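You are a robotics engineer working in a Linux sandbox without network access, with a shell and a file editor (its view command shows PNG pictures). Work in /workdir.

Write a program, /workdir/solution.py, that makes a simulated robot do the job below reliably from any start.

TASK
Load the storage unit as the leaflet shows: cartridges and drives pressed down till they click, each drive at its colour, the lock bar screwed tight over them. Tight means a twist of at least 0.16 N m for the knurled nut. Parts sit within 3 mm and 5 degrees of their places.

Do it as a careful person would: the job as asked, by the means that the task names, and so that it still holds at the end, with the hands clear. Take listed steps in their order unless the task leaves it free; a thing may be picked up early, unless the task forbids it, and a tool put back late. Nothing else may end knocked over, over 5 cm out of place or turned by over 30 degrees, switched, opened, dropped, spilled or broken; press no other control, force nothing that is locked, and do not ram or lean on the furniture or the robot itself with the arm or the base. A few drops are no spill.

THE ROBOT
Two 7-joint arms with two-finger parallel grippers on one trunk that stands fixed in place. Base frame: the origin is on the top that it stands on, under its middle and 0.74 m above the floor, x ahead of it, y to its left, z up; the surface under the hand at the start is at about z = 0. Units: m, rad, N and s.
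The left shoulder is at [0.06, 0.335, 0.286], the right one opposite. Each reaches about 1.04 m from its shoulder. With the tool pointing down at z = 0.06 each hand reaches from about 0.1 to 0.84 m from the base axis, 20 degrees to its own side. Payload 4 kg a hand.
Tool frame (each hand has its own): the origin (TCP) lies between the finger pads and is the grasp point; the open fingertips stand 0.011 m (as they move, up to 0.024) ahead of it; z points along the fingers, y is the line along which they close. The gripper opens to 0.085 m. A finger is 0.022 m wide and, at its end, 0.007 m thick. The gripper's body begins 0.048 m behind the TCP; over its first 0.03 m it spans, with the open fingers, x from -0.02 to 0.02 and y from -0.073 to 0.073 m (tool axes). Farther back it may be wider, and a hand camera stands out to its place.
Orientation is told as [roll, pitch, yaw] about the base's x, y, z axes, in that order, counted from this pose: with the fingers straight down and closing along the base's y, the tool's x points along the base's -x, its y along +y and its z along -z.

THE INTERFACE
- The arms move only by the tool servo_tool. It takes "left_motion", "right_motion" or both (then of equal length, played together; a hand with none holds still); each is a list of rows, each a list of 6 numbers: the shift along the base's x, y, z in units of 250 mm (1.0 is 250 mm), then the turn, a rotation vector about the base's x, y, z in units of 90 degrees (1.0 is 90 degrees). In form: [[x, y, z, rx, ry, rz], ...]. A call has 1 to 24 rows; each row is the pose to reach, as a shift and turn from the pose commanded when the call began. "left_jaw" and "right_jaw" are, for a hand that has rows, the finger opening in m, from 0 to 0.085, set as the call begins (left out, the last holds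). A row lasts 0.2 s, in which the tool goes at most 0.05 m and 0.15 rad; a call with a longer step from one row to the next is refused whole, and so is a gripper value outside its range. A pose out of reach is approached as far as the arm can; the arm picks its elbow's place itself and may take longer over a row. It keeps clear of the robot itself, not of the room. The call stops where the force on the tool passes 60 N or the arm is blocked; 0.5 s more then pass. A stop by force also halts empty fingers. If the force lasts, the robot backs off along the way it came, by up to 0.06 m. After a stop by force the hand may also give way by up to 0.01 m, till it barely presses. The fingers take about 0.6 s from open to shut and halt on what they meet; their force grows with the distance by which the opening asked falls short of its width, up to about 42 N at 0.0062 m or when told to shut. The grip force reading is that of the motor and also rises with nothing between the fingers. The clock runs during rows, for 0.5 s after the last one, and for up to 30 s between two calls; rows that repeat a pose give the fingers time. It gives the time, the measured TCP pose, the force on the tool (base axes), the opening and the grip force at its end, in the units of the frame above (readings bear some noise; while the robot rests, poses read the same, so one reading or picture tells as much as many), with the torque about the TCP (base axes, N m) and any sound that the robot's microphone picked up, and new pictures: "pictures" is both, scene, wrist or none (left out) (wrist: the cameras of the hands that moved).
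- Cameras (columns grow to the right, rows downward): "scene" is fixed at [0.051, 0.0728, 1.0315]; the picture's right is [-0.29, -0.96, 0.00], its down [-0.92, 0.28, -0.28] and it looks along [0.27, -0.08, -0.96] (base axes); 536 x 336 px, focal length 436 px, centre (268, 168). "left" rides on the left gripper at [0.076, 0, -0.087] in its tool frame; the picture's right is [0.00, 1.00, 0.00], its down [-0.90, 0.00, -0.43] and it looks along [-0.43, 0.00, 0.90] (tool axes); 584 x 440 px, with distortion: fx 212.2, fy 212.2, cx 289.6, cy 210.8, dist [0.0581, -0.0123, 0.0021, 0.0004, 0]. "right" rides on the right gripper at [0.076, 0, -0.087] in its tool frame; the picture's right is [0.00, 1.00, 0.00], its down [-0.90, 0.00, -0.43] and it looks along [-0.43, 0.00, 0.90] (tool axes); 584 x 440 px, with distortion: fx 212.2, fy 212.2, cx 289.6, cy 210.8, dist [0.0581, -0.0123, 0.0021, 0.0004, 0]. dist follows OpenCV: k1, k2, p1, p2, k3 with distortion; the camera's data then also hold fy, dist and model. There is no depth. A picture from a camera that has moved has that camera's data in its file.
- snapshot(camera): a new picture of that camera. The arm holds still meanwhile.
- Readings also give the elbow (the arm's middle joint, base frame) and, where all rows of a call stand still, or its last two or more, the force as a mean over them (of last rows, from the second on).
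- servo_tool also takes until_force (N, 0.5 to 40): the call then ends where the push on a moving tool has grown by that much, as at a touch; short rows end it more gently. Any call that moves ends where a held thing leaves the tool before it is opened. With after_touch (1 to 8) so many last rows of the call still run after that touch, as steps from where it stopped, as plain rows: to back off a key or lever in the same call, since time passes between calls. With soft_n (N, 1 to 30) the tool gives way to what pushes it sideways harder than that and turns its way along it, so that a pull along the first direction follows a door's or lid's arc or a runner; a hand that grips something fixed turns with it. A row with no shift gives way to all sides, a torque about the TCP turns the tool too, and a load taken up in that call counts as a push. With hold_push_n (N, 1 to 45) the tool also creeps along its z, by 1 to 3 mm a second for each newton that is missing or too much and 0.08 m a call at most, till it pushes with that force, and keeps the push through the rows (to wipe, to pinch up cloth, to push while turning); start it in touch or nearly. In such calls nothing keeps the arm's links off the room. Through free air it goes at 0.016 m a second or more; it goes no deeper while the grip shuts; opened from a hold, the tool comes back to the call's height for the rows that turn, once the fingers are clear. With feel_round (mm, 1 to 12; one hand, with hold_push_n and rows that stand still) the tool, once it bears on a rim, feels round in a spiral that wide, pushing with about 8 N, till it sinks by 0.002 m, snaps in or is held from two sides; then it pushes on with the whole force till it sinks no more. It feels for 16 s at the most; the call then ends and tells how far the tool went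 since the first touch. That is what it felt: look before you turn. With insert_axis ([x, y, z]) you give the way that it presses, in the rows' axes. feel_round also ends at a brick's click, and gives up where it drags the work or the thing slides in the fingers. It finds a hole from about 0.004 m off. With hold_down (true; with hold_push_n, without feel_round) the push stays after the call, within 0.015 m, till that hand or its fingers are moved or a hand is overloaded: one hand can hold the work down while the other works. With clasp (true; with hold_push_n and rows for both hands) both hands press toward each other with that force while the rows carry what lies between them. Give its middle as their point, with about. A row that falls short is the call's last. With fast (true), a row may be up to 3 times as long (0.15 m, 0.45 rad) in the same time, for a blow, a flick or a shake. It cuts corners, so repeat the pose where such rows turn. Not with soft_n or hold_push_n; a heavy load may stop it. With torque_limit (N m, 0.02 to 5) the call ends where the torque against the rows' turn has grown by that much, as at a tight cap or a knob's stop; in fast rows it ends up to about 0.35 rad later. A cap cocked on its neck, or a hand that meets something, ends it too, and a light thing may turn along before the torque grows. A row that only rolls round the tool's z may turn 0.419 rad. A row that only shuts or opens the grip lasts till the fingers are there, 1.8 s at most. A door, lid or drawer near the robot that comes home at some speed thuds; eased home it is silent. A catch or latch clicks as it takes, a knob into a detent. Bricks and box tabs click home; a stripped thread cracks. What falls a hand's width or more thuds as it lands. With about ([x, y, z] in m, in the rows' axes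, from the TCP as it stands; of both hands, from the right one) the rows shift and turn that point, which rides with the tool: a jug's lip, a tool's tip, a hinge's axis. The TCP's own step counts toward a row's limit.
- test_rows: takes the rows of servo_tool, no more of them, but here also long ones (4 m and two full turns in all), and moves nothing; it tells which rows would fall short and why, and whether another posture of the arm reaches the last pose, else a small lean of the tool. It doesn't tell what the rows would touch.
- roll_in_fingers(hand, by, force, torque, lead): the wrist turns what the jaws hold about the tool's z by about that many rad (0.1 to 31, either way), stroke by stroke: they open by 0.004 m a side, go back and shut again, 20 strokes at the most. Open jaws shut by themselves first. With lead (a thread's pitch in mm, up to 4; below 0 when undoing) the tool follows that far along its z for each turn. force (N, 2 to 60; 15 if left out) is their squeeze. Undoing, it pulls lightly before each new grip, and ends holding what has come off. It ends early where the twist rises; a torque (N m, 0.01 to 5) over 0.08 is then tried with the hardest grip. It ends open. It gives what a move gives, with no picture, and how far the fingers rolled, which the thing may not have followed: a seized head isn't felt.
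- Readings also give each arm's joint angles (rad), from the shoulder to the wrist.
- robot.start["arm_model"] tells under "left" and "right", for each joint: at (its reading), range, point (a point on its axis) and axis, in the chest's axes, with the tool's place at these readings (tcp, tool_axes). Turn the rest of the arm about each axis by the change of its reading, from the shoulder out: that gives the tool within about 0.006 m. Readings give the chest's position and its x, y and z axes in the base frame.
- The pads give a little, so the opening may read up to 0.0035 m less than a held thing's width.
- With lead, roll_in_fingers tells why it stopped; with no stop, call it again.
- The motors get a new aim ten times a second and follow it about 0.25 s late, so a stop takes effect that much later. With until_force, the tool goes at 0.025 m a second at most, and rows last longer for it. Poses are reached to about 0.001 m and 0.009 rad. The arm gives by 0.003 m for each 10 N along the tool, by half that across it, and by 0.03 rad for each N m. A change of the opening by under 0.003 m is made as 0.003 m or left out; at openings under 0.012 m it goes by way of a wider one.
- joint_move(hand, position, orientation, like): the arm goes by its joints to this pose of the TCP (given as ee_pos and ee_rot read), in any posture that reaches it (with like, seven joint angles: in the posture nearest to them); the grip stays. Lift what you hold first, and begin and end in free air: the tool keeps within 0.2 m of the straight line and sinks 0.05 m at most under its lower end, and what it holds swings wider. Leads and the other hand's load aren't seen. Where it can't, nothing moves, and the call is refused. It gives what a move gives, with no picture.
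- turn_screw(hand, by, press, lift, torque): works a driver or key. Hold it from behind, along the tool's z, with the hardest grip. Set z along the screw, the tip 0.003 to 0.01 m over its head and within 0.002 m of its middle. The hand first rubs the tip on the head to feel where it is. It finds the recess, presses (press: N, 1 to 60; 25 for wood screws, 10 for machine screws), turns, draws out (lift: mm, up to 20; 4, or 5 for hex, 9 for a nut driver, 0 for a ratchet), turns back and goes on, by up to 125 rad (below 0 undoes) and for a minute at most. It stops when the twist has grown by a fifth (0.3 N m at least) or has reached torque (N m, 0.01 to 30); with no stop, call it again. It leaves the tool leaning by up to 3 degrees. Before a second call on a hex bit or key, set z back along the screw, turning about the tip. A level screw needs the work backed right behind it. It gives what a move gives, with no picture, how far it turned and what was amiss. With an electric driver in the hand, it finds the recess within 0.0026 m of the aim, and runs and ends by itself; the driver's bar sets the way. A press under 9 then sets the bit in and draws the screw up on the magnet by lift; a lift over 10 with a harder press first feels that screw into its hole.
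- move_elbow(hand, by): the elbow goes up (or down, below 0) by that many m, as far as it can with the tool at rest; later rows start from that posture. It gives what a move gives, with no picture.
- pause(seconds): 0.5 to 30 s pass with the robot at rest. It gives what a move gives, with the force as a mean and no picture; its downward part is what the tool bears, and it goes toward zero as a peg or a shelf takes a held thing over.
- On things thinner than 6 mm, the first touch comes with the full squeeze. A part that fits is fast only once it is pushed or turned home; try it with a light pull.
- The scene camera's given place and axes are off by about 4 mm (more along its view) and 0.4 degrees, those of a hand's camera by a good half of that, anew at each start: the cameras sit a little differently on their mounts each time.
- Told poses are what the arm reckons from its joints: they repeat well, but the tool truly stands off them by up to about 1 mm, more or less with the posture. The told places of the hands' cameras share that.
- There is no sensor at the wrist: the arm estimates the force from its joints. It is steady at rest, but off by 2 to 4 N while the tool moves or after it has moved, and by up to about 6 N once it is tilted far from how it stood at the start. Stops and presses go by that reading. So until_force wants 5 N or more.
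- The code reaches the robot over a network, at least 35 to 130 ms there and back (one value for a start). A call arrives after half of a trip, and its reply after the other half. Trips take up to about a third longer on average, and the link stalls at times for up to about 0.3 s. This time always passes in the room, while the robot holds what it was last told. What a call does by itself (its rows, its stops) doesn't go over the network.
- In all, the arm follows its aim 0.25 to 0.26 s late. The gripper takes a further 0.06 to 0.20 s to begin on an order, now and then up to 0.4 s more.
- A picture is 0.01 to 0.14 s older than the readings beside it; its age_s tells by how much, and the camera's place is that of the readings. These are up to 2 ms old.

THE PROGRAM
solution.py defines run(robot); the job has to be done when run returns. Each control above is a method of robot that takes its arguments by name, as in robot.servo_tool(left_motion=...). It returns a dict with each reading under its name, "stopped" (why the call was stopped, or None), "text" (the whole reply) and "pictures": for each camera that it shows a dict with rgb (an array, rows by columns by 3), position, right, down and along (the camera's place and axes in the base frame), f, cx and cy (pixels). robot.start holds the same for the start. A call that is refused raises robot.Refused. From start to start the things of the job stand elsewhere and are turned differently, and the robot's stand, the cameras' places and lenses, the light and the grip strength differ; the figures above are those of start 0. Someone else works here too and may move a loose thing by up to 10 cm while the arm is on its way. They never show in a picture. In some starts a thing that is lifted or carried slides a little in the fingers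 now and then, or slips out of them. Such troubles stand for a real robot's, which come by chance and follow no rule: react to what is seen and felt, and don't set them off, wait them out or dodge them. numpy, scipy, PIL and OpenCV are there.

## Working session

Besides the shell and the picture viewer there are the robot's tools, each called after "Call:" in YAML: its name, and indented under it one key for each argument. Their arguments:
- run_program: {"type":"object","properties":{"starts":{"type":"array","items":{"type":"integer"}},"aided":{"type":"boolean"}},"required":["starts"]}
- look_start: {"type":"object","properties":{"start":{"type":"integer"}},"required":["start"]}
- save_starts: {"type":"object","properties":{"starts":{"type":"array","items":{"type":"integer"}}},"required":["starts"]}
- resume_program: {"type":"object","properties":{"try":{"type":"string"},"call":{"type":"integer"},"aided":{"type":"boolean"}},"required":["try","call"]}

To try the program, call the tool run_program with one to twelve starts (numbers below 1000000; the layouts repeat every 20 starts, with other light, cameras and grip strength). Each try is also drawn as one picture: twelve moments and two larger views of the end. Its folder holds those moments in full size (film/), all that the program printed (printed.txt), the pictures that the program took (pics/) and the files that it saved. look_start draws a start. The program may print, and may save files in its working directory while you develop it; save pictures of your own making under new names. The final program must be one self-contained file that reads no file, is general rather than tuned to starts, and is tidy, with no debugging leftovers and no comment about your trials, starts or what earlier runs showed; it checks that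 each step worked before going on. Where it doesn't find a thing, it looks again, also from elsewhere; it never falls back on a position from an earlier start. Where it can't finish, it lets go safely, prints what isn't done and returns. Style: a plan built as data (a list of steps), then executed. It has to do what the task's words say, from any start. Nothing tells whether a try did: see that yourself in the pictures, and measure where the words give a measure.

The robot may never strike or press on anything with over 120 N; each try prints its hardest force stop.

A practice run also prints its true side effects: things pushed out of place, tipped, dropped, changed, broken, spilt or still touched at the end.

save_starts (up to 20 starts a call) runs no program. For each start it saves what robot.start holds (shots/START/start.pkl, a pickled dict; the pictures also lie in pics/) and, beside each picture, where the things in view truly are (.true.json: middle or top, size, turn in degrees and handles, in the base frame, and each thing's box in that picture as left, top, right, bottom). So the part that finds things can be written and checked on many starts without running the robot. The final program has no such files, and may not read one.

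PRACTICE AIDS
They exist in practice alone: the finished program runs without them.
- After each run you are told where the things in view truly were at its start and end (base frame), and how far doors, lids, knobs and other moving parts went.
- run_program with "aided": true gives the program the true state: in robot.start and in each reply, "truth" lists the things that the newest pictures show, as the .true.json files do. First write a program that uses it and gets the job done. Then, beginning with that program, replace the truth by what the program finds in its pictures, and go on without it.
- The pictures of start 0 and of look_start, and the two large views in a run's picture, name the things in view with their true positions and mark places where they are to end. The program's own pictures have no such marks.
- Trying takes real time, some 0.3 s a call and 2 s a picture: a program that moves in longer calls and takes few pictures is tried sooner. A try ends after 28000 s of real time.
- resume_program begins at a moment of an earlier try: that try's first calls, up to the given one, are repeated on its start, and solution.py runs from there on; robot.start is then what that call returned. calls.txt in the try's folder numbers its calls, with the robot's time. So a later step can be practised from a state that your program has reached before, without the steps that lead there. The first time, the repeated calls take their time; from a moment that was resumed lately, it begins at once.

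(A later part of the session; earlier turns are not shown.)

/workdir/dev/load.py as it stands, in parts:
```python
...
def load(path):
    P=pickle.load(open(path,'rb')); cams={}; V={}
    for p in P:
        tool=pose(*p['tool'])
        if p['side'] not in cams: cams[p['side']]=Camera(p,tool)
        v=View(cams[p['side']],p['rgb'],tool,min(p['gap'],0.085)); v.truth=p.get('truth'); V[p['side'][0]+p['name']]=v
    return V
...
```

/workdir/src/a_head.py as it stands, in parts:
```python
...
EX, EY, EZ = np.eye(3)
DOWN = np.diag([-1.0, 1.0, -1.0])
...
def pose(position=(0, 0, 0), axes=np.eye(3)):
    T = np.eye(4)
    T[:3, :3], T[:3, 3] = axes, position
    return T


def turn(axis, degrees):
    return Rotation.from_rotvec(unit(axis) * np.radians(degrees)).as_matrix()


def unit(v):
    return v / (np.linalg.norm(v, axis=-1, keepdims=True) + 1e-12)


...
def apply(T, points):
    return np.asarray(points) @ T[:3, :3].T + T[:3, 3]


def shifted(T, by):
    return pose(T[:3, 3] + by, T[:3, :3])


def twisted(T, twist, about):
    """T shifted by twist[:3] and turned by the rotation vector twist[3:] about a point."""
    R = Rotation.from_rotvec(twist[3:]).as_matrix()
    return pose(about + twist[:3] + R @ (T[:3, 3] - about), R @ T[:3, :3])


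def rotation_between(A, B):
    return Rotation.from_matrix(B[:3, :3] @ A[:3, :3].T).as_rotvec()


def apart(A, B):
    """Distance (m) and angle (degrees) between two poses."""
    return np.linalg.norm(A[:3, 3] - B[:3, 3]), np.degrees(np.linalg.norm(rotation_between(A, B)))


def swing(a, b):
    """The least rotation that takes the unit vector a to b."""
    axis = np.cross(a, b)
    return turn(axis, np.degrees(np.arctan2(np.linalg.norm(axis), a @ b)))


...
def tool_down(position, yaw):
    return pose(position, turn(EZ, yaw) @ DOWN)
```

View /workdir/tmp/a.png

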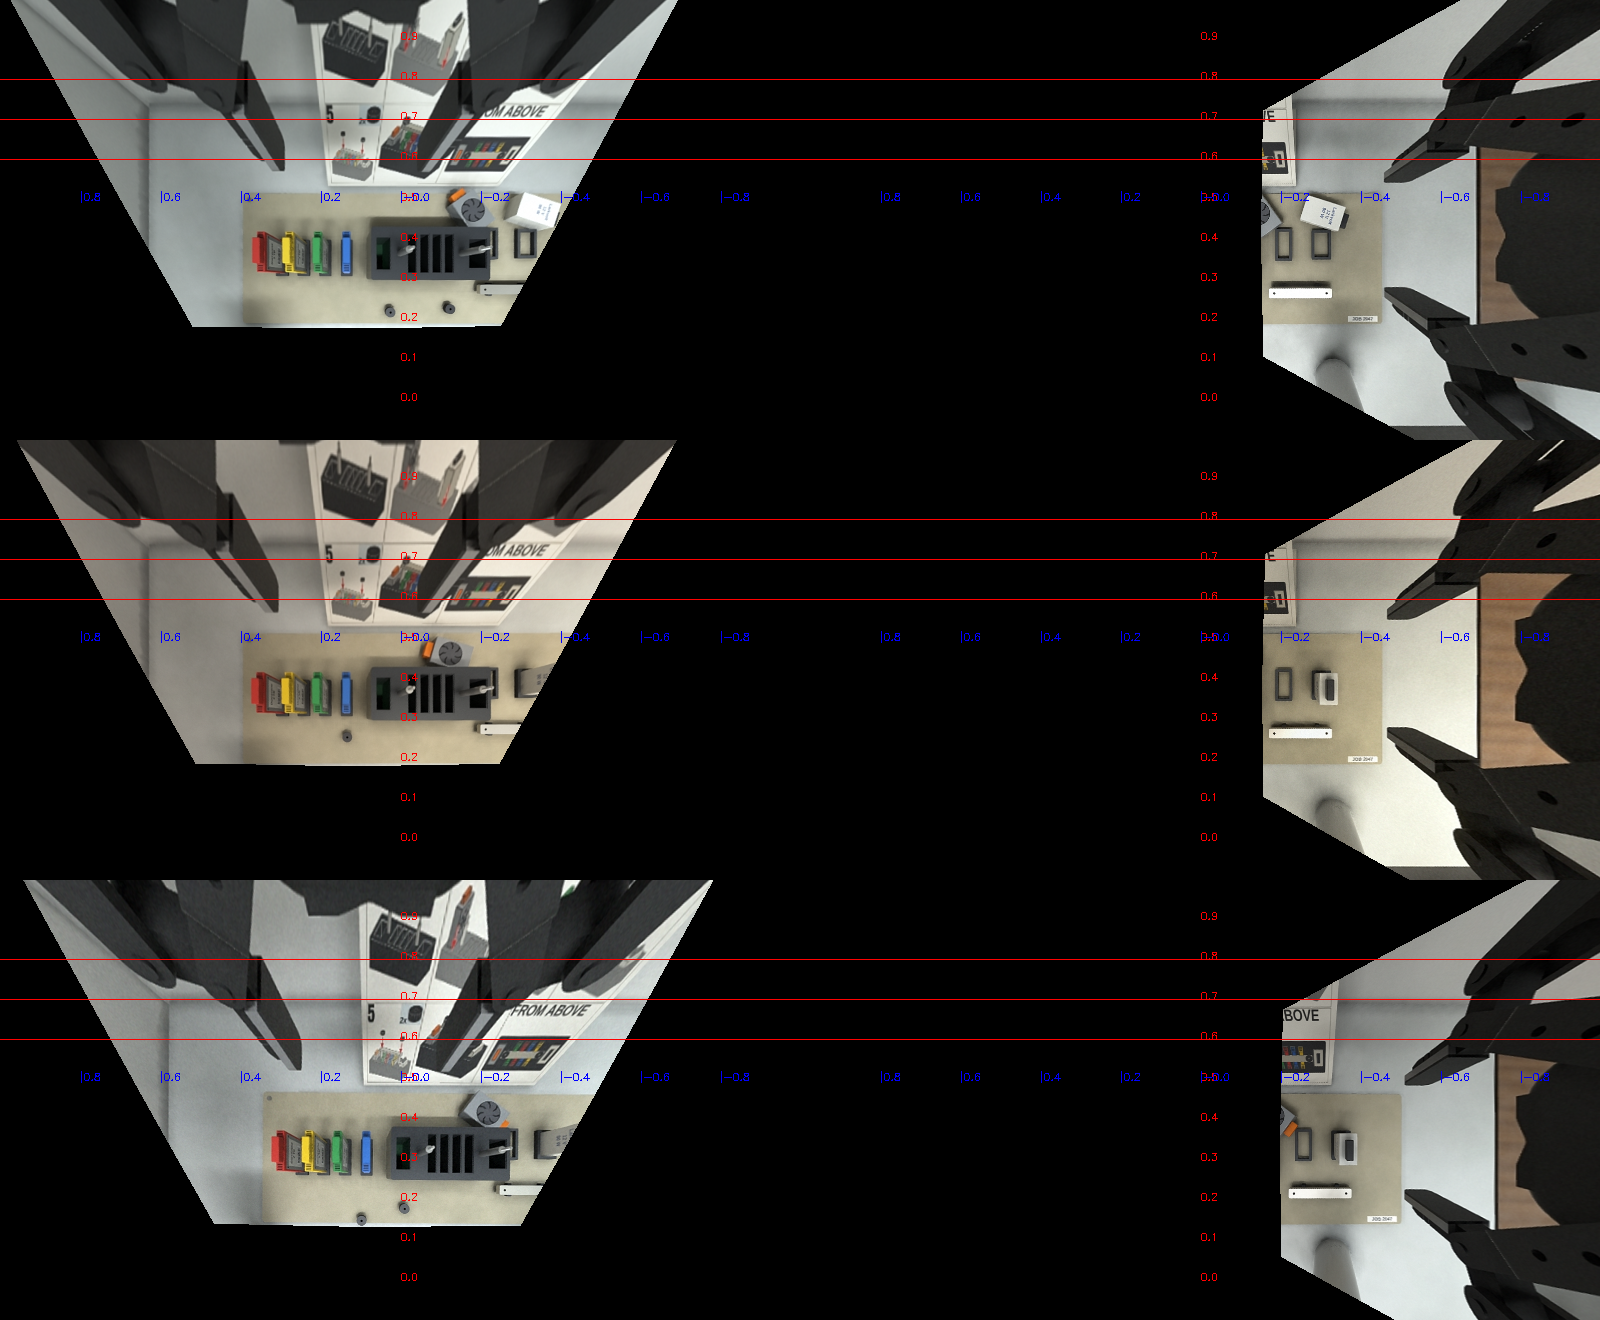

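```bash
cd /workdir
python3 - <<'E'
s=open('src/a_head.py').read()
s=s.replace('''def turn(axis, degrees):
    return Rotation.from_rotvec(unit(axis) * np.radians(degrees)).as_matrix()
''','''def rotation(vector):
    return cv2.Rodrigues(np.asarray(vector, float))[0]


def turn(axis, degrees):
    return rotation(unit(axis) * np.radians(degrees))
''')
s=s.replace("R = Rotation.from_rotvec(twist[3:]).as_matrix()","R = rotation(twist[3:])")
s=s.replace("return Rotation.from_matrix(B[:3, :3] @ A[:3, :3].T).as_rotvec()","return cv2.Rodrigues(B[:3, :3] @ A[:3, :3].T)[0].ravel()")
s=s.replace('''def swing(a, b):''','''def path_through(poses, step, turn_step):
    """Poses along the straight ways from the first pose through the others."""
    path = []
    for A, B in zip(poses, poses[1:]):
        twist = np.r_[B[:3, 3] - A[:3, 3], rotation_between(A, B)]
        count = int(max(np.linalg.norm(twist[:3]) / step, np.linalg.norm(twist[3:]) / turn_step)) + 1
        path += [twisted(A, twist * (i + 1) / count, A[:3, 3]) for i in range(count)]
    return path


def swing(a, b):''')
open('src/a_head.py','w').write(s)
E
cat > src/d_arm.py <<'E'
# ---------------------------------------------------------------- arms

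class Joints:
    """An arm's kinematics, to tell beforehand from which posture it can follow a path."""

    def __init__(self, start, side):
        model = start["arm_model"][side]
        self.chest = pose(start["chest position"], np.transpose(start["chest axes"]))
        self.at, self.points, self.axes = (np.array(model[key]) for key in ("at", "point", "axis"))
        self.low, self.high = np.transpose(model["range"])
        self.home = pose(model["tcp"], Rotation.from_matrix(np.transpose(model["tool_axes"])).as_matrix())
        self.shoulder = apply(self.chest, self.points[1])

    def forward(self, q):
        """The tool's pose, its Jacobian and the joints' places."""
        R, p = self.chest[:3, :3], self.chest[:3, 3]
        points, axes = np.zeros((2, 7, 3))
        for i in range(7):
            points[i], axes[i] = R @ self.points[i] + p, R @ self.axes[i]
            R = R @ rotation(self.axes[i] * (q[i] - self.at[i]))
            p = points[i] - R @ self.points[i]
        tool = pose(p, R) @ self.home
        return tool, np.hstack([np.cross(axes, tool[:3, 3] - points), axes]).T, points

    def solve(self, target, q, rounds):
        for _ in range(rounds):
            tool, J, _ = self.forward(q)
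            error = np.r_[target[:3, 3] - tool[:3, 3], rotation_between(tool, target)]
            if np.abs(error).max() < 0.004:
                return q
            step = J.T @ np.linalg.solve(J @ J.T + 1e-4 * np.eye(6), error)
            q = q + step / max(1, np.abs(step).max() / 0.4)
        return None
E
cat > build.sh <<'E'
#!/bin/sh
# joins the sources; extra files (experiments) may be given as arguments
cd /workdir && python3 - "$@" <<'P'
import glob,sys
files=sorted(glob.glob('src/[a-z]_*.py'))+sys.argv[1:]
open('solution.py','w').write('\n\n\n'.join(open(f).read().strip('\n') for f in files)+'\n')
P
E
chmod +x build.sh; sed -i 's/\[a-c\]_/[a-z]_/' dev/load.py
cat > tmp/x1.py <<'E'
import pickle,time
def run(robot):
    log=[]; last=robot.start
    def tool(side): return pose(last[side+'_ee_pos'],Rotation.from_euler('xyz',last[side+'_ee_rot']).as_matrix()@DOWN)
    def jm(side,T,q):
        nonlocal last
        t=last['t']; last=robot.joint_move(hand=side,position=T[:3,3].tolist(),orientation=Rotation.from_matrix(T[:3,:3]@DOWN).as_euler('xyz').tolist(),like=q.tolist())
        print('jm',side,q.round(2),np.round(last[side+'_joint angles'],2),round(last['t']-t,1),last['stopped'],np.round(apart(tool(side),T),4))
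    def go(side,B,tag):
        nonlocal last
        path=path_through([tool(side),B],0.04,0.13)
        for i in range(0,len(path),6):
            A=tool(side); q0=last[side+'_joint angles']
            last=robot.servo_tool(**{side+'_motion':[[*((T[:3,3]-A[:3,3])/.25).tolist(),*(rotation_between(A,T)/(np.pi/2)).tolist()] for T in path[i:i+6]]})
            log.append((side,tag,q0,path[i:i+6],last[side+'_joint angles'],last[side+'_elbow'],tool(side)))
        print(tag,np.round(last[side+'_joint angles'],2),np.round(last[side+'_elbow'],2),np.round(apart(tool(side),B),4),[v for k,v in last.items() if 'reach' in k])
    for side,sg in (('right',-1),('left',1)):
        K=Joints(robot.start,side)
        if side=='left': jm('right',tool_down((.36,-.48,.33),-90),np.array([-1,.4,-.7,1.7,0,1,1.]))
        else: go('left',tool_down((.40,.36,.34),0),'park')
        for q1 in (-0.6,0.5,1.6):
            A=tool_down((.355,sg*.28,.32),sg*90)
            q=K.solve(A,np.array([q1,.5,q1-.2,1.7,0,1,1.]),40); jm(side,A,q)
            go(side,shifted(A,(0,0,-.12)),'down'); go(side,A,'up')
            B=tool_down((.355,-sg*.03,.32),sg*90); go(side,B,'across'); go(side,shifted(B,(0,0,-.1)),'down'); go(side,B,'up')
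            go(side,tool_down((.2,sg*.05,.32),sg*160),'near'); go(side,pose((.42,sg*.15,.3),turn(EX,-sg*45)@turn(EZ,sg*90)@DOWN),'tilt')
    pickle.dump((robot.start['arm_model'],log),open('log.pkl','wb'))
E
./build.sh tmp/x1.py
```

```text
(no output)
```

Call:
run_program:
  starts: [9]
  aided: true

```text
start 9: the program ran to its end; ended at 133 s after 68 calls; force stops 0; side effects: none; picture: runs/009_start9/film.png
truly, at the start (base frame, m): lock bar middle [0.28, -0.25, 0.02], turned -90.0 degrees; green drive caddy middle [0.355, 0.186, 0.064], turned -90.0 degrees; red drive caddy middle [0.355, 0.29, 0.064], turned -90.0 degrees; blue drive caddy middle [0.355, 0.134, 0.064], turned -90.0 degrees; yellow drive caddy middle [0.355, 0.238, 0.064], turned -90.0 degrees; fan cartridge middle [0.39, -0.21, 0.058], turned -90.0 degrees; power cartridge middle [0.39, -0.3, 0.058], turned -90.0 degrees; knurled nut middle [0.212, 0.207, 0.013], turned -174.0 degrees; knurled nut middle [0.244, -0.074, 0.013], turned 36.0 degrees; storage case middle [0.355, -0.03, 0.078], turned -90.0 degrees; storage unit leaflet middle [0.63, -0.03, 0.133], turned -90.0 degrees; beige job board middle [0.355, -0.03, 0.008], turned -90.0 degrees
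truly, at the end (base frame, m): lock bar middle [0.28, -0.25, 0.02], turned -90.0 degrees; green drive caddy middle [0.355, 0.186, 0.064], turned -90.0 degrees; red drive caddy middle [0.355, 0.29, 0.064], turned -90.0 degrees; blue drive caddy middle [0.355, 0.134, 0.064], turned -90.0 degrees; yellow drive caddy middle [0.355, 0.238, 0.064], turned -90.0 degrees; fan cartridge middle [0.39, -0.21, 0.058], turned -90.0 degrees; power cartridge middle [0.39, -0.3, 0.058], turned -90.0 degrees; knurled nut middle [0.212, 0.207, 0.013], turned -174.0 degrees; knurled nut middle [0.244, -0.074, 0.013], turned 36.0 degrees; storage case middle [0.355, -0.03, 0.078], turned -90.0 degrees; storage unit leaflet middle [0.63, -0.03, 0.133], turned -90.0 degrees; beige job board middle [0.355, -0.03, 0.008], turned -90.0 degrees
1.53  1.13] [ 0.07 -0.11  0.64] [0.0012 0.2177] []
near [ 2.38  0.54  1.94  1.83 -0.5   1.53 -0.02] [-0.09 -0.17  0.64] [0.0006 0.1828] []
tilt [ 2.45 -0.27  2.5   1.95 -0.7   1.13  1.99] [ 0.16 -0.39  0.69] [0.0012 0.3367] []
jm right [-1.   0.4 -0.7  1.7  0.   1.   1. ] [-1.23  0.12 -0.86  1.7   0.09  1.36  1.93] 10.2 None [0.0009 0.2003]
jm left [-0.76  0.02 -0.93  1.81  0.01  1.32  1.4 ] [-0.78  0.01 -0.94  1.81  0.01  1.32  1.41] 5.6 None [0.0004 0.192 ]
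down [-0.65  0.23 -0.95  2.09  0.24  0.93  1.13] [0.13 0.39 0.7 ] [1.000e-04 2.712e-01] []
up [-0.8   0.02 -0.96  1.81  0.01  1.32  1.4 ] [0.05 0.34 0.71] [0.0005 0.486 ] []
across [ 0.33  0.54 -0.95  1.32  0.43  1.5   0.32] [0.26 0.27 0.65] [0.0008 0.1723] []
down [ 0.33  0.62 -0.92  1.55  0.51  1.23  0.24] [0.29 0.26 0.63] [0.0012 0.1152] []
up [ 0.33  0.53 -0.95  1.33  0.42  1.49  0.33] [0.26 0.27 0.65] [2.000e-04 3.252e-01] []
near [ 0.32  0.06 -0.81  1.78  0.04  1.32 -0.8 ] [0.08 0.33 0.71] [0.0008 0.451 ] []
tilt [ 0.12  0.24  0.28  1.93 -0.88  1.28  2.12] [0.16 0.32 0.69] [0.0005 0.3867] []
jm left [ 0.42 -0.02  0.25  1.84  0.01  1.32  1.4 ] [ 0.35 -0.02  0.19  1.84  0.    1.32  1.4 ] 3.4 None [0.0007 0.2164]
down [ 0.32  0.12  0.18  2.12 -0.03  0.91  1.45] [0.11 0.32 0.7 ] [0.0011 0.2977] []
up [ 0.33 -0.02  0.16  1.84  0.    1.32  1.4 ] [0.05 0.34 0.71] [0.0011 0.1798] []
across [ 0.84  0.38 -0.06  1.34  0.02  1.42  0.68] [0.17 0.22 0.68] [0.0008 0.1602] []
down [ 0.83  0.45 -0.07  1.57  0.03  1.13  0.66] [0.19 0.2  0.66] [0.0016 0.197 ] []
up [ 0.85  0.37 -0.04  1.35  0.01  1.41  0.68] [0.16 0.22 0.68] [0.0009 0.2999] []
near [ 1.08  0.02 -0.01  1.8  -0.01  1.32 -0.74] [0.07 0.32 0.71] [0.0014 0.4446] []
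tilt [ 2.04 -0.68  1.65  1.95 -0.09  0.88  1.34] [0.19 0.55 0.62] [0.0012 0.2072] []
jm left [ 1.64 -0.19  1.29  1.86  0.19  1.34  1.18] [ 1.65 -0.21  1.29  1.86  0.2   1.34  1.16] 2.2 None [0.0004 0.2055]
down [ 2.17 -0.3   1.83  2.14  0.35  0.96  1.03] [0.14 0.42 0.69] [0.0009 0.1761] []
up [ 1.66 -0.21  1.3   1.86  0.21  1.34  1.15] [0.08 0.41 0.7 ] [0.0015 0.3497] []
across [ 1.56  0.55  1.17  1.37 -0.5   1.54  1.14] [0.07 0.11 0.64] [0.0007 0.1723] []
down [ 1.55  0.63  1.12  1.6  -0.59  1.28  1.24] [0.07 0.08 0.62] [0.0009 0.4297] []
up [ 1.55  0.54  1.16  1.37 -0.49  1.54  1.13] [0.07 0.11 0.64] [0.0006 0.1152] []
near [ 2.37  0.56  1.96  1.83 -0.52  1.55  0.01] [-0.1   0.16  0.64] [0.0009 0.3339] []
tilt [ 2.43 -0.28  2.46  1.94 -0.69  1.13  1.98] [0.16 0.39 0.69] [0.0004 0.316 ] []
```

```bash
cd /workdir && cat > tmp/t9.py <<'E'
exec(open('dev/load.py').read())
st=pickle.load(open('shots/9/start.pkl','rb')); model,log=pickle.load(open('runs/009_start9/log.pkl','rb')); st['arm_model']=model
K={s:Joints(st,s) for s in ('left','right')}
def track(k,q,poses,W):
    q=np.array(q)
    for T in path_through([k.forward(q)[0]]+poses,0.01,0.04):
        for _ in range(2):
            tool,J,_=k.forward(q); e=np.r_[T[:3,3]-tool[:3,3],rotation_between(tool,T)]
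            q=q+W*(J.T@np.linalg.solve((J*W)@J.T+1e-6*np.eye(6),e))
    return q
for side,tag,q0,poses,q1,el,tool in log:
    k=K[side]; q=track(k,q0,poses,np.ones(7))
    print(side[0],tag.ljust(7),np.array(q0).round(2),(np.array(q1)-q0).round(2),'err',(q-q1).round(2),'fk',round(apart(k.forward(np.array(q1))[0],tool)[0]*1e3,1))
E
python3 tmp/t9.py | head -60
```

```text
l park    [-0.1   0.24 -0.62  1.55  0.14  1.39  2.62] [-0.88 -0.06 -0.43  0.1   0.01  0.01  0.44] err [ 0.49 -0.08  0.6   0.01 -0.11 -0.01  0.13] fk 0.5
r down    [-0.78  0.01 -0.94  1.81  0.01  1.32  1.41] [ 0.14  0.22 -0.01  0.28  0.23 -0.39 -0.28] err [ 0.01 -0.01  0.02  0.   -0.01 -0.01  0.01] fk 0.2
r up      [-0.64  0.24 -0.95  2.09  0.24  0.93  1.14] [-0.16 -0.22 -0.01 -0.27 -0.23  0.39  0.27] err [-0.01  0.01 -0.02 -0.    0.01  0.   -0.01] fk 0.4
r across  [-0.8   0.01 -0.96  1.81  0.01  1.32  1.41] [ 0.86  0.39 -0.06 -0.3   0.34  0.1  -0.94] err [ 0.    0.   -0.    0.    0.   -0.   -0.01] fk 0.3
r across  [ 0.06  0.4  -1.02  1.51  0.34  1.42  0.47] [ 0.27  0.13  0.07 -0.19  0.08  0.08 -0.14] err [-0.01  0.   -0.01  0.    0.01 -0.   -0.01] fk 0.3
r down    [ 0.34  0.53 -0.95  1.32  0.42  1.5   0.33] [-0.    0.09  0.04  0.22  0.08 -0.27 -0.08] err [ 0.   -0.01  0.01  0.01 -0.01 -0.01  0.  ] fk 0.8
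r up      [ 0.33  0.62 -0.91  1.54  0.5   1.23  0.25] [-0.01 -0.08 -0.05 -0.22 -0.08  0.26  0.08] err [ 0.  0.  0. -0.  0.  0. -0.] fk 0.5
r near    [ 0.33  0.53 -0.96  1.32  0.43  1.49  0.32] [-0.   -0.29  0.11  0.3  -0.24 -0.14 -0.69] err [-0.02  0.01 -0.02 -0.    0.   -0.    0.  ] fk 0.3
r near    [ 0.33  0.24 -0.84  1.63  0.19  1.36 -0.36] [ 0.01 -0.18  0.04  0.15 -0.15 -0.03 -0.43] err [-0.01 -0.01 -0.01  0.    0.   -0.   -0.  ] fk 0.3
r tilt    [ 0.34  0.06 -0.8   1.78  0.04  1.33 -0.8 ] [ 0.06 -0.18  0.79  0.29 -0.46 -0.38  1.59] err [-0.27  0.01 -0.24 -0.01 -0.04  0.02  0.05] fk 0.4
r tilt    [ 0.4  -0.12 -0.01  2.06 -0.42  0.94  0.79] [-0.34  0.36  0.22 -0.14 -0.45  0.33  1.33] err [ 0.06  0.    0.08 -0.   -0.01  0.02  0.01] fk 0.5
r down    [ 0.3  -0.02  0.13  1.83  0.    1.32  1.41] [ 0.08  0.14  0.11  0.29 -0.04 -0.41  0.05] err [-0.1   0.   -0.11 -0.    0.02 -0.   -0.02] fk 0.5
r up      [ 0.38  0.12  0.24  2.12 -0.04  0.91  1.46] [ 0.01 -0.14 -0.02 -0.28  0.04  0.41 -0.05] err [ 0.01  0.    0.02 -0.    0.    0.    0.  ] fk 0.5
r across  [ 0.39 -0.02  0.22  1.84  0.    1.32  1.4 ] [ 0.33  0.27 -0.28 -0.31  0.01  0.05 -0.61] err [ 0.02 -0.01  0.03  0.   -0.01 -0.01  0.01] fk 0.4
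r across  [ 0.72  0.25 -0.06  1.53  0.02  1.37  0.79] [ 0.14  0.13  0.01 -0.19  0.    0.06 -0.12] err [-0.03 -0.   -0.04  0.    0.01 -0.01 -0.01] fk 0.6
r down    [ 0.85  0.38 -0.04  1.34  0.02  1.42  0.67] [-0.02  0.06 -0.01  0.23  0.01 -0.3  -0.  ] err [ 0.01  0.    0.01 -0.   -0.    0.    0.  ] fk 0.4
r up      [ 0.84  0.45 -0.06  1.57  0.03  1.12  0.67] [-0.01 -0.07 -0.01 -0.22 -0.    0.29 -0.  ] err [ 0.01  0.    0.01 -0.   -0.    0.01  0.  ] fk 0.8
r near    [ 0.83  0.38 -0.07  1.35  0.02  1.41  0.67] [ 0.15 -0.22  0.06  0.3  -0.02 -0.07 -0.83] err [ 0.01  0.    0.01  0.   -0.01  0.    0.01] fk 1.1
r near    [ 0.99  0.16 -0.01  1.65  0.    1.34 -0.16] [ 0.07 -0.14 -0.03  0.15 -0.01 -0.01 -0.6 ] err [ 0.01  0.    0.01 -0.    0.   -0.    0.  ] fk 0.1
r tilt    [ 1.06  0.02 -0.04  1.8  -0.    1.32 -0.76] [ 0.26 -0.21  0.8   0.28 -0.2  -0.44  1.31] err [-0.39  0.05 -0.31  0.   -0.13  0.02  0.13] fk 0.6
r tilt    [ 1.32 -0.2   0.76  2.08 -0.2   0.88  0.55] [ 0.71 -0.48  0.87 -0.13  0.11 -0.01  0.78] err [ 0.05  0.18  0.23 -0.   -0.28  0.07  0.3 ] fk 0.4
r down    [ 1.65 -0.21  1.28  1.86  0.21  1.34  1.15] [ 0.54 -0.09  0.57  0.27  0.14 -0.38 -0.12] err [ 0.    0.02  0.02  0.01 -0.02 -0.01  0.02] fk 0.7
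r up      [ 2.19 -0.3   1.84  2.13  0.35  0.96  1.03] [-0.53  0.09 -0.54 -0.27 -0.15  0.38  0.13] err [-0.01  0.01 -0.01 -0.   -0.01 -0.    0.01] fk 0.4
r across  [ 1.66 -0.21  1.3   1.86  0.2   1.34  1.16] [-0.07  0.6  -0.09 -0.3  -0.58  0.11  0.05] err [ 0.03  0.02  0.07  0.01 -0.03  0.01  0.04] fk 0.5
r across  [ 1.59  0.4   1.21  1.56 -0.37  1.45  1.21] [-0.03  0.14 -0.05 -0.19 -0.11  0.08 -0.09] err [-0.01 -0.01 -0.01  0.   -0.   -0.    0.  ] fk 0.2
r down    [ 1.56  0.54  1.16  1.37 -0.48  1.53  1.13] [-0.02  0.08 -0.06  0.23 -0.1  -0.26  0.1 ] err [ 0.    0.01  0.   -0.01  0.    0.   -0.  ] fk 0.7
r up      [ 1.54  0.62  1.09  1.6  -0.58  1.27  1.22] [ 0.02 -0.08  0.06 -0.23  0.1   0.26 -0.1 ] err [-0.01  0.   -0.01 -0.   -0.    0.    0.  ] fk 0.9
r near    [ 1.56  0.54  1.16  1.38 -0.48  1.53  1.13] [ 0.5  -0.09  0.4   0.29  0.04 -0.06 -0.74] err [ 0. -0.  0.  0. -0.  0. -0.] fk 0.7
r near    [ 2.06  0.44  1.56  1.67 -0.44  1.47  0.39] [ 0.33  0.09  0.38  0.16 -0.05  0.06 -0.41] err [-0.  0.  0.  0. -0.  0.  0.] fk 0.5
r tilt    [ 2.38  0.54  1.94  1.83 -0.5   1.53 -0.02] [ 0.34 -0.35  0.59  0.26 -0.08 -0.47  1.07] err [-0.04  0.01 -0.03  0.   -0.01  0.01  0.01] fk 0.4
r tilt    [ 2.73  0.18  2.54  2.09 -0.58  1.06  1.05] [-0.28 -0.46 -0.04 -0.14 -0.12  0.07  0.94] err [ 0.16  0.02  0.2  -0.01 -0.04  0.05  0.04] fk 0.9
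l down    [-0.78  0.01 -0.94  1.81  0.01  1.32  1.41] [ 0.14  0.22 -0.01  0.28  0.23 -0.39 -0.27] err [ 0.01 -0.01  0.02  0.   -0.01 -0.    0.01] fk 1.1
l up      [-0.65  0.23 -0.95  2.09  0.24  0.93  1.13] [-0.16 -0.22 -0.01 -0.28 -0.23  0.39  0.27] err [-0.02  0.   -0.02 -0.    0.01  0.   -0.  ] fk 0.5
l across  [-0.8   0.02 -0.96  1.81  0.01  1.32  1.4 ] [ 0.87  0.39 -0.07 -0.3   0.34  0.1  -0.94] err [-0.   -0.    0.   -0.   -0.   -0.    0.01] fk 0.7
l across  [ 0.07  0.41 -1.03  1.52  0.35  1.42  0.46] [ 0.27  0.13  0.08 -0.19  0.08  0.08 -0.13] err [-0.01  0.   -0.01  0.    0.01 -0.   -0.01] fk 0.4
l down    [ 0.33  0.54 -0.95  1.32  0.43  1.5   0.32] [-0.01  0.08  0.03  0.23  0.08 -0.27 -0.08] err [ 0.01 -0.    0.01 -0.   -0.   -0.    0.  ] fk 0.6
l up      [ 0.33  0.62 -0.92  1.55  0.51  1.23  0.24] [ 0.   -0.09 -0.03 -0.22 -0.08  0.26  0.09] err [-0.    0.01 -0.01 -0.01  0.01  0.01 -0.01] fk 0.6
l near    [ 0.33  0.53 -0.95  1.33  0.42  1.49  0.33] [-0.02 -0.28  0.08  0.3  -0.23 -0.14 -0.69] err [ 0.01 -0.    0.01 -0.   -0.    0.    0.01] fk 0.3
l near    [ 0.31  0.25 -0.86  1.63  0.19  1.35 -0.36] [ 0.01 -0.19  0.05  0.15 -0.15 -0.03 -0.44] err [-0.    0.   -0.01 -0.    0.01  0.   -0.  ] fk 0.4
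l tilt    [ 0.32  0.06 -0.81  1.78  0.04  1.32 -0.8 ] [ 0.13 -0.18  0.85  0.29 -0.46 -0.38  1.59] err [-0.33  0.   -0.29 -0.01 -0.04  0.02  0.05] fk 0.5
l tilt    [ 0.45 -0.12  0.04  2.07 -0.42  0.94  0.79] [-0.33  0.36  0.24 -0.14 -0.46  0.35  1.33] err [ 0.05  0.01  0.07  0.   -0.02  0.02  0.02] fk 1.0
l down    [ 0.35 -0.02  0.19  1.84  0.    1.32  1.4 ] [-0.03  0.14 -0.    0.28 -0.03 -0.42  0.05] err [ 0.01  0.    0.01  0.   -0.    0.   -0.01] fk 0.8
l up      [ 0.32  0.12  0.18  2.12 -0.03  0.91  1.45] [ 0.01 -0.14 -0.02 -0.28  0.03  0.42 -0.05] err [ 0.01  0.    0.01 -0.   -0.   -0.    0.01] fk 0.1
l across  [ 0.33 -0.02  0.16  1.84  0.    1.32  1.4 ] [ 0.41  0.26 -0.18 -0.3   0.    0.04 -0.59] err [-0.05  0.   -0.07 -0.    0.02 -0.   -0.02] fk 0.4
l across  [ 0.74  0.24 -0.02  1.53  0.    1.36  0.8 ] [ 0.1   0.14 -0.04 -0.19  0.02  0.05 -0.13] err [ 0.01 -0.    0.01  0.   -0.01 -0.   -0.  ] fk 0.5
l down    [ 0.84  0.38 -0.06  1.34  0.02  1.42  0.68] [-0.01  0.07 -0.01  0.22  0.01 -0.29 -0.01] err [ 0.01  0.    0.01  0.   -0.01 -0.    0.  ] fk 0.7
l up      [ 0.83  0.45 -0.07  1.57  0.03  1.13  0.66] [ 0.02 -0.08  0.03 -0.22 -0.02  0.29  0.02] err [-0.02  0.01 -0.03 -0.01  0.01  0.01 -0.01] fk 0.2
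l near    [ 0.85  0.37 -0.04  1.35  0.01  1.41  0.68] [ 0.16 -0.22  0.06  0.3  -0.01 -0.08 -0.84] err [ 0.01  0.    0.01 -0.   -0.01  0.    0.01] fk 0.4
l near    [ 1.01  0.15  0.02  1.65  0.    1.34 -0.16] [ 0.07 -0.13 -0.03  0.15 -0.01 -0.01 -0.58] err [ 0.01 -0.    0.01  0.    0.01  0.   -0.01] fk 0.5
l tilt    [ 1.08  0.02 -0.01  1.8  -0.01  1.32 -0.74] [ 0.24 -0.22  0.78  0.29 -0.2  -0.44  1.31] err [-0.37  0.06 -0.3  -0.01 -0.12  0.03  0.12] fk 1.0
l tilt    [ 1.32 -0.2   0.77  2.09 -0.21  0.88  0.56] [ 0.72 -0.47  0.88 -0.14  0.12 -0.    0.78] err [ 0.05  0.19  0.24 -0.   -0.29  0.07  0.31] fk 0.6
l down    [ 1.65 -0.21  1.29  1.86  0.2   1.34  1.16] [ 0.53 -0.09  0.54  0.28  0.15 -0.39 -0.13] err [ 0.02  0.01  0.04 -0.   -0.02 -0.01  0.03] fk 0.9
l up      [ 2.17 -0.3   1.83  2.14  0.35  0.96  1.03] [-0.51  0.09 -0.53 -0.28 -0.14  0.38  0.13] err [-0.    0.    0.   -0.   -0.01  0.    0.01] fk 0.6
l across  [ 1.66 -0.21  1.3   1.86  0.21  1.34  1.15] [-0.06  0.62 -0.05 -0.3  -0.6   0.12  0.08] err [ 0.02  0.01  0.04  0.   -0.02  0.    0.02] fk 0.8
l across  [ 1.61  0.41  1.24  1.56 -0.39  1.46  1.23] [-0.05  0.14 -0.07 -0.19 -0.11  0.09 -0.09] err [-0.  0. -0.  0. -0. -0.  0.] fk 0.8
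l down    [ 1.56  0.55  1.17  1.37 -0.5   1.54  1.14] [-0.01  0.08 -0.06  0.23 -0.09 -0.26  0.1 ] err [ 0.    0.    0.   -0.    0.    0.   -0.01] fk 0.5
l up      [ 1.55  0.63  1.12  1.6  -0.59  1.28  1.24] [ 0.   -0.09  0.04 -0.23  0.1   0.25 -0.1 ] err [ 0.01  0.01  0.01 -0.   -0.01  0.    0.01] fk 0.8
l near    [ 1.55  0.54  1.16  1.37 -0.49  1.54  1.13] [ 0.51 -0.08  0.43  0.3   0.03 -0.05 -0.73] err [-0.01 -0.01 -0.02 -0.    0.01 -0.01 -0.01] fk 0.5
l near    [ 2.06  0.46  1.59  1.68 -0.46  1.48  0.41] [ 0.3   0.1   0.37  0.15 -0.06  0.07 -0.4 ] err [-0.    0.   -0.   -0.    0.    0.    0.01] fk 0.6
l tilt    [ 2.37  0.56  1.96  1.83 -0.52  1.55  0.01] [ 0.32 -0.37  0.55  0.26 -0.07 -0.48  1.05] err [-0.03  0.01 -0.03  0.   -0.01  0.    0.  ] fk 0.8
```

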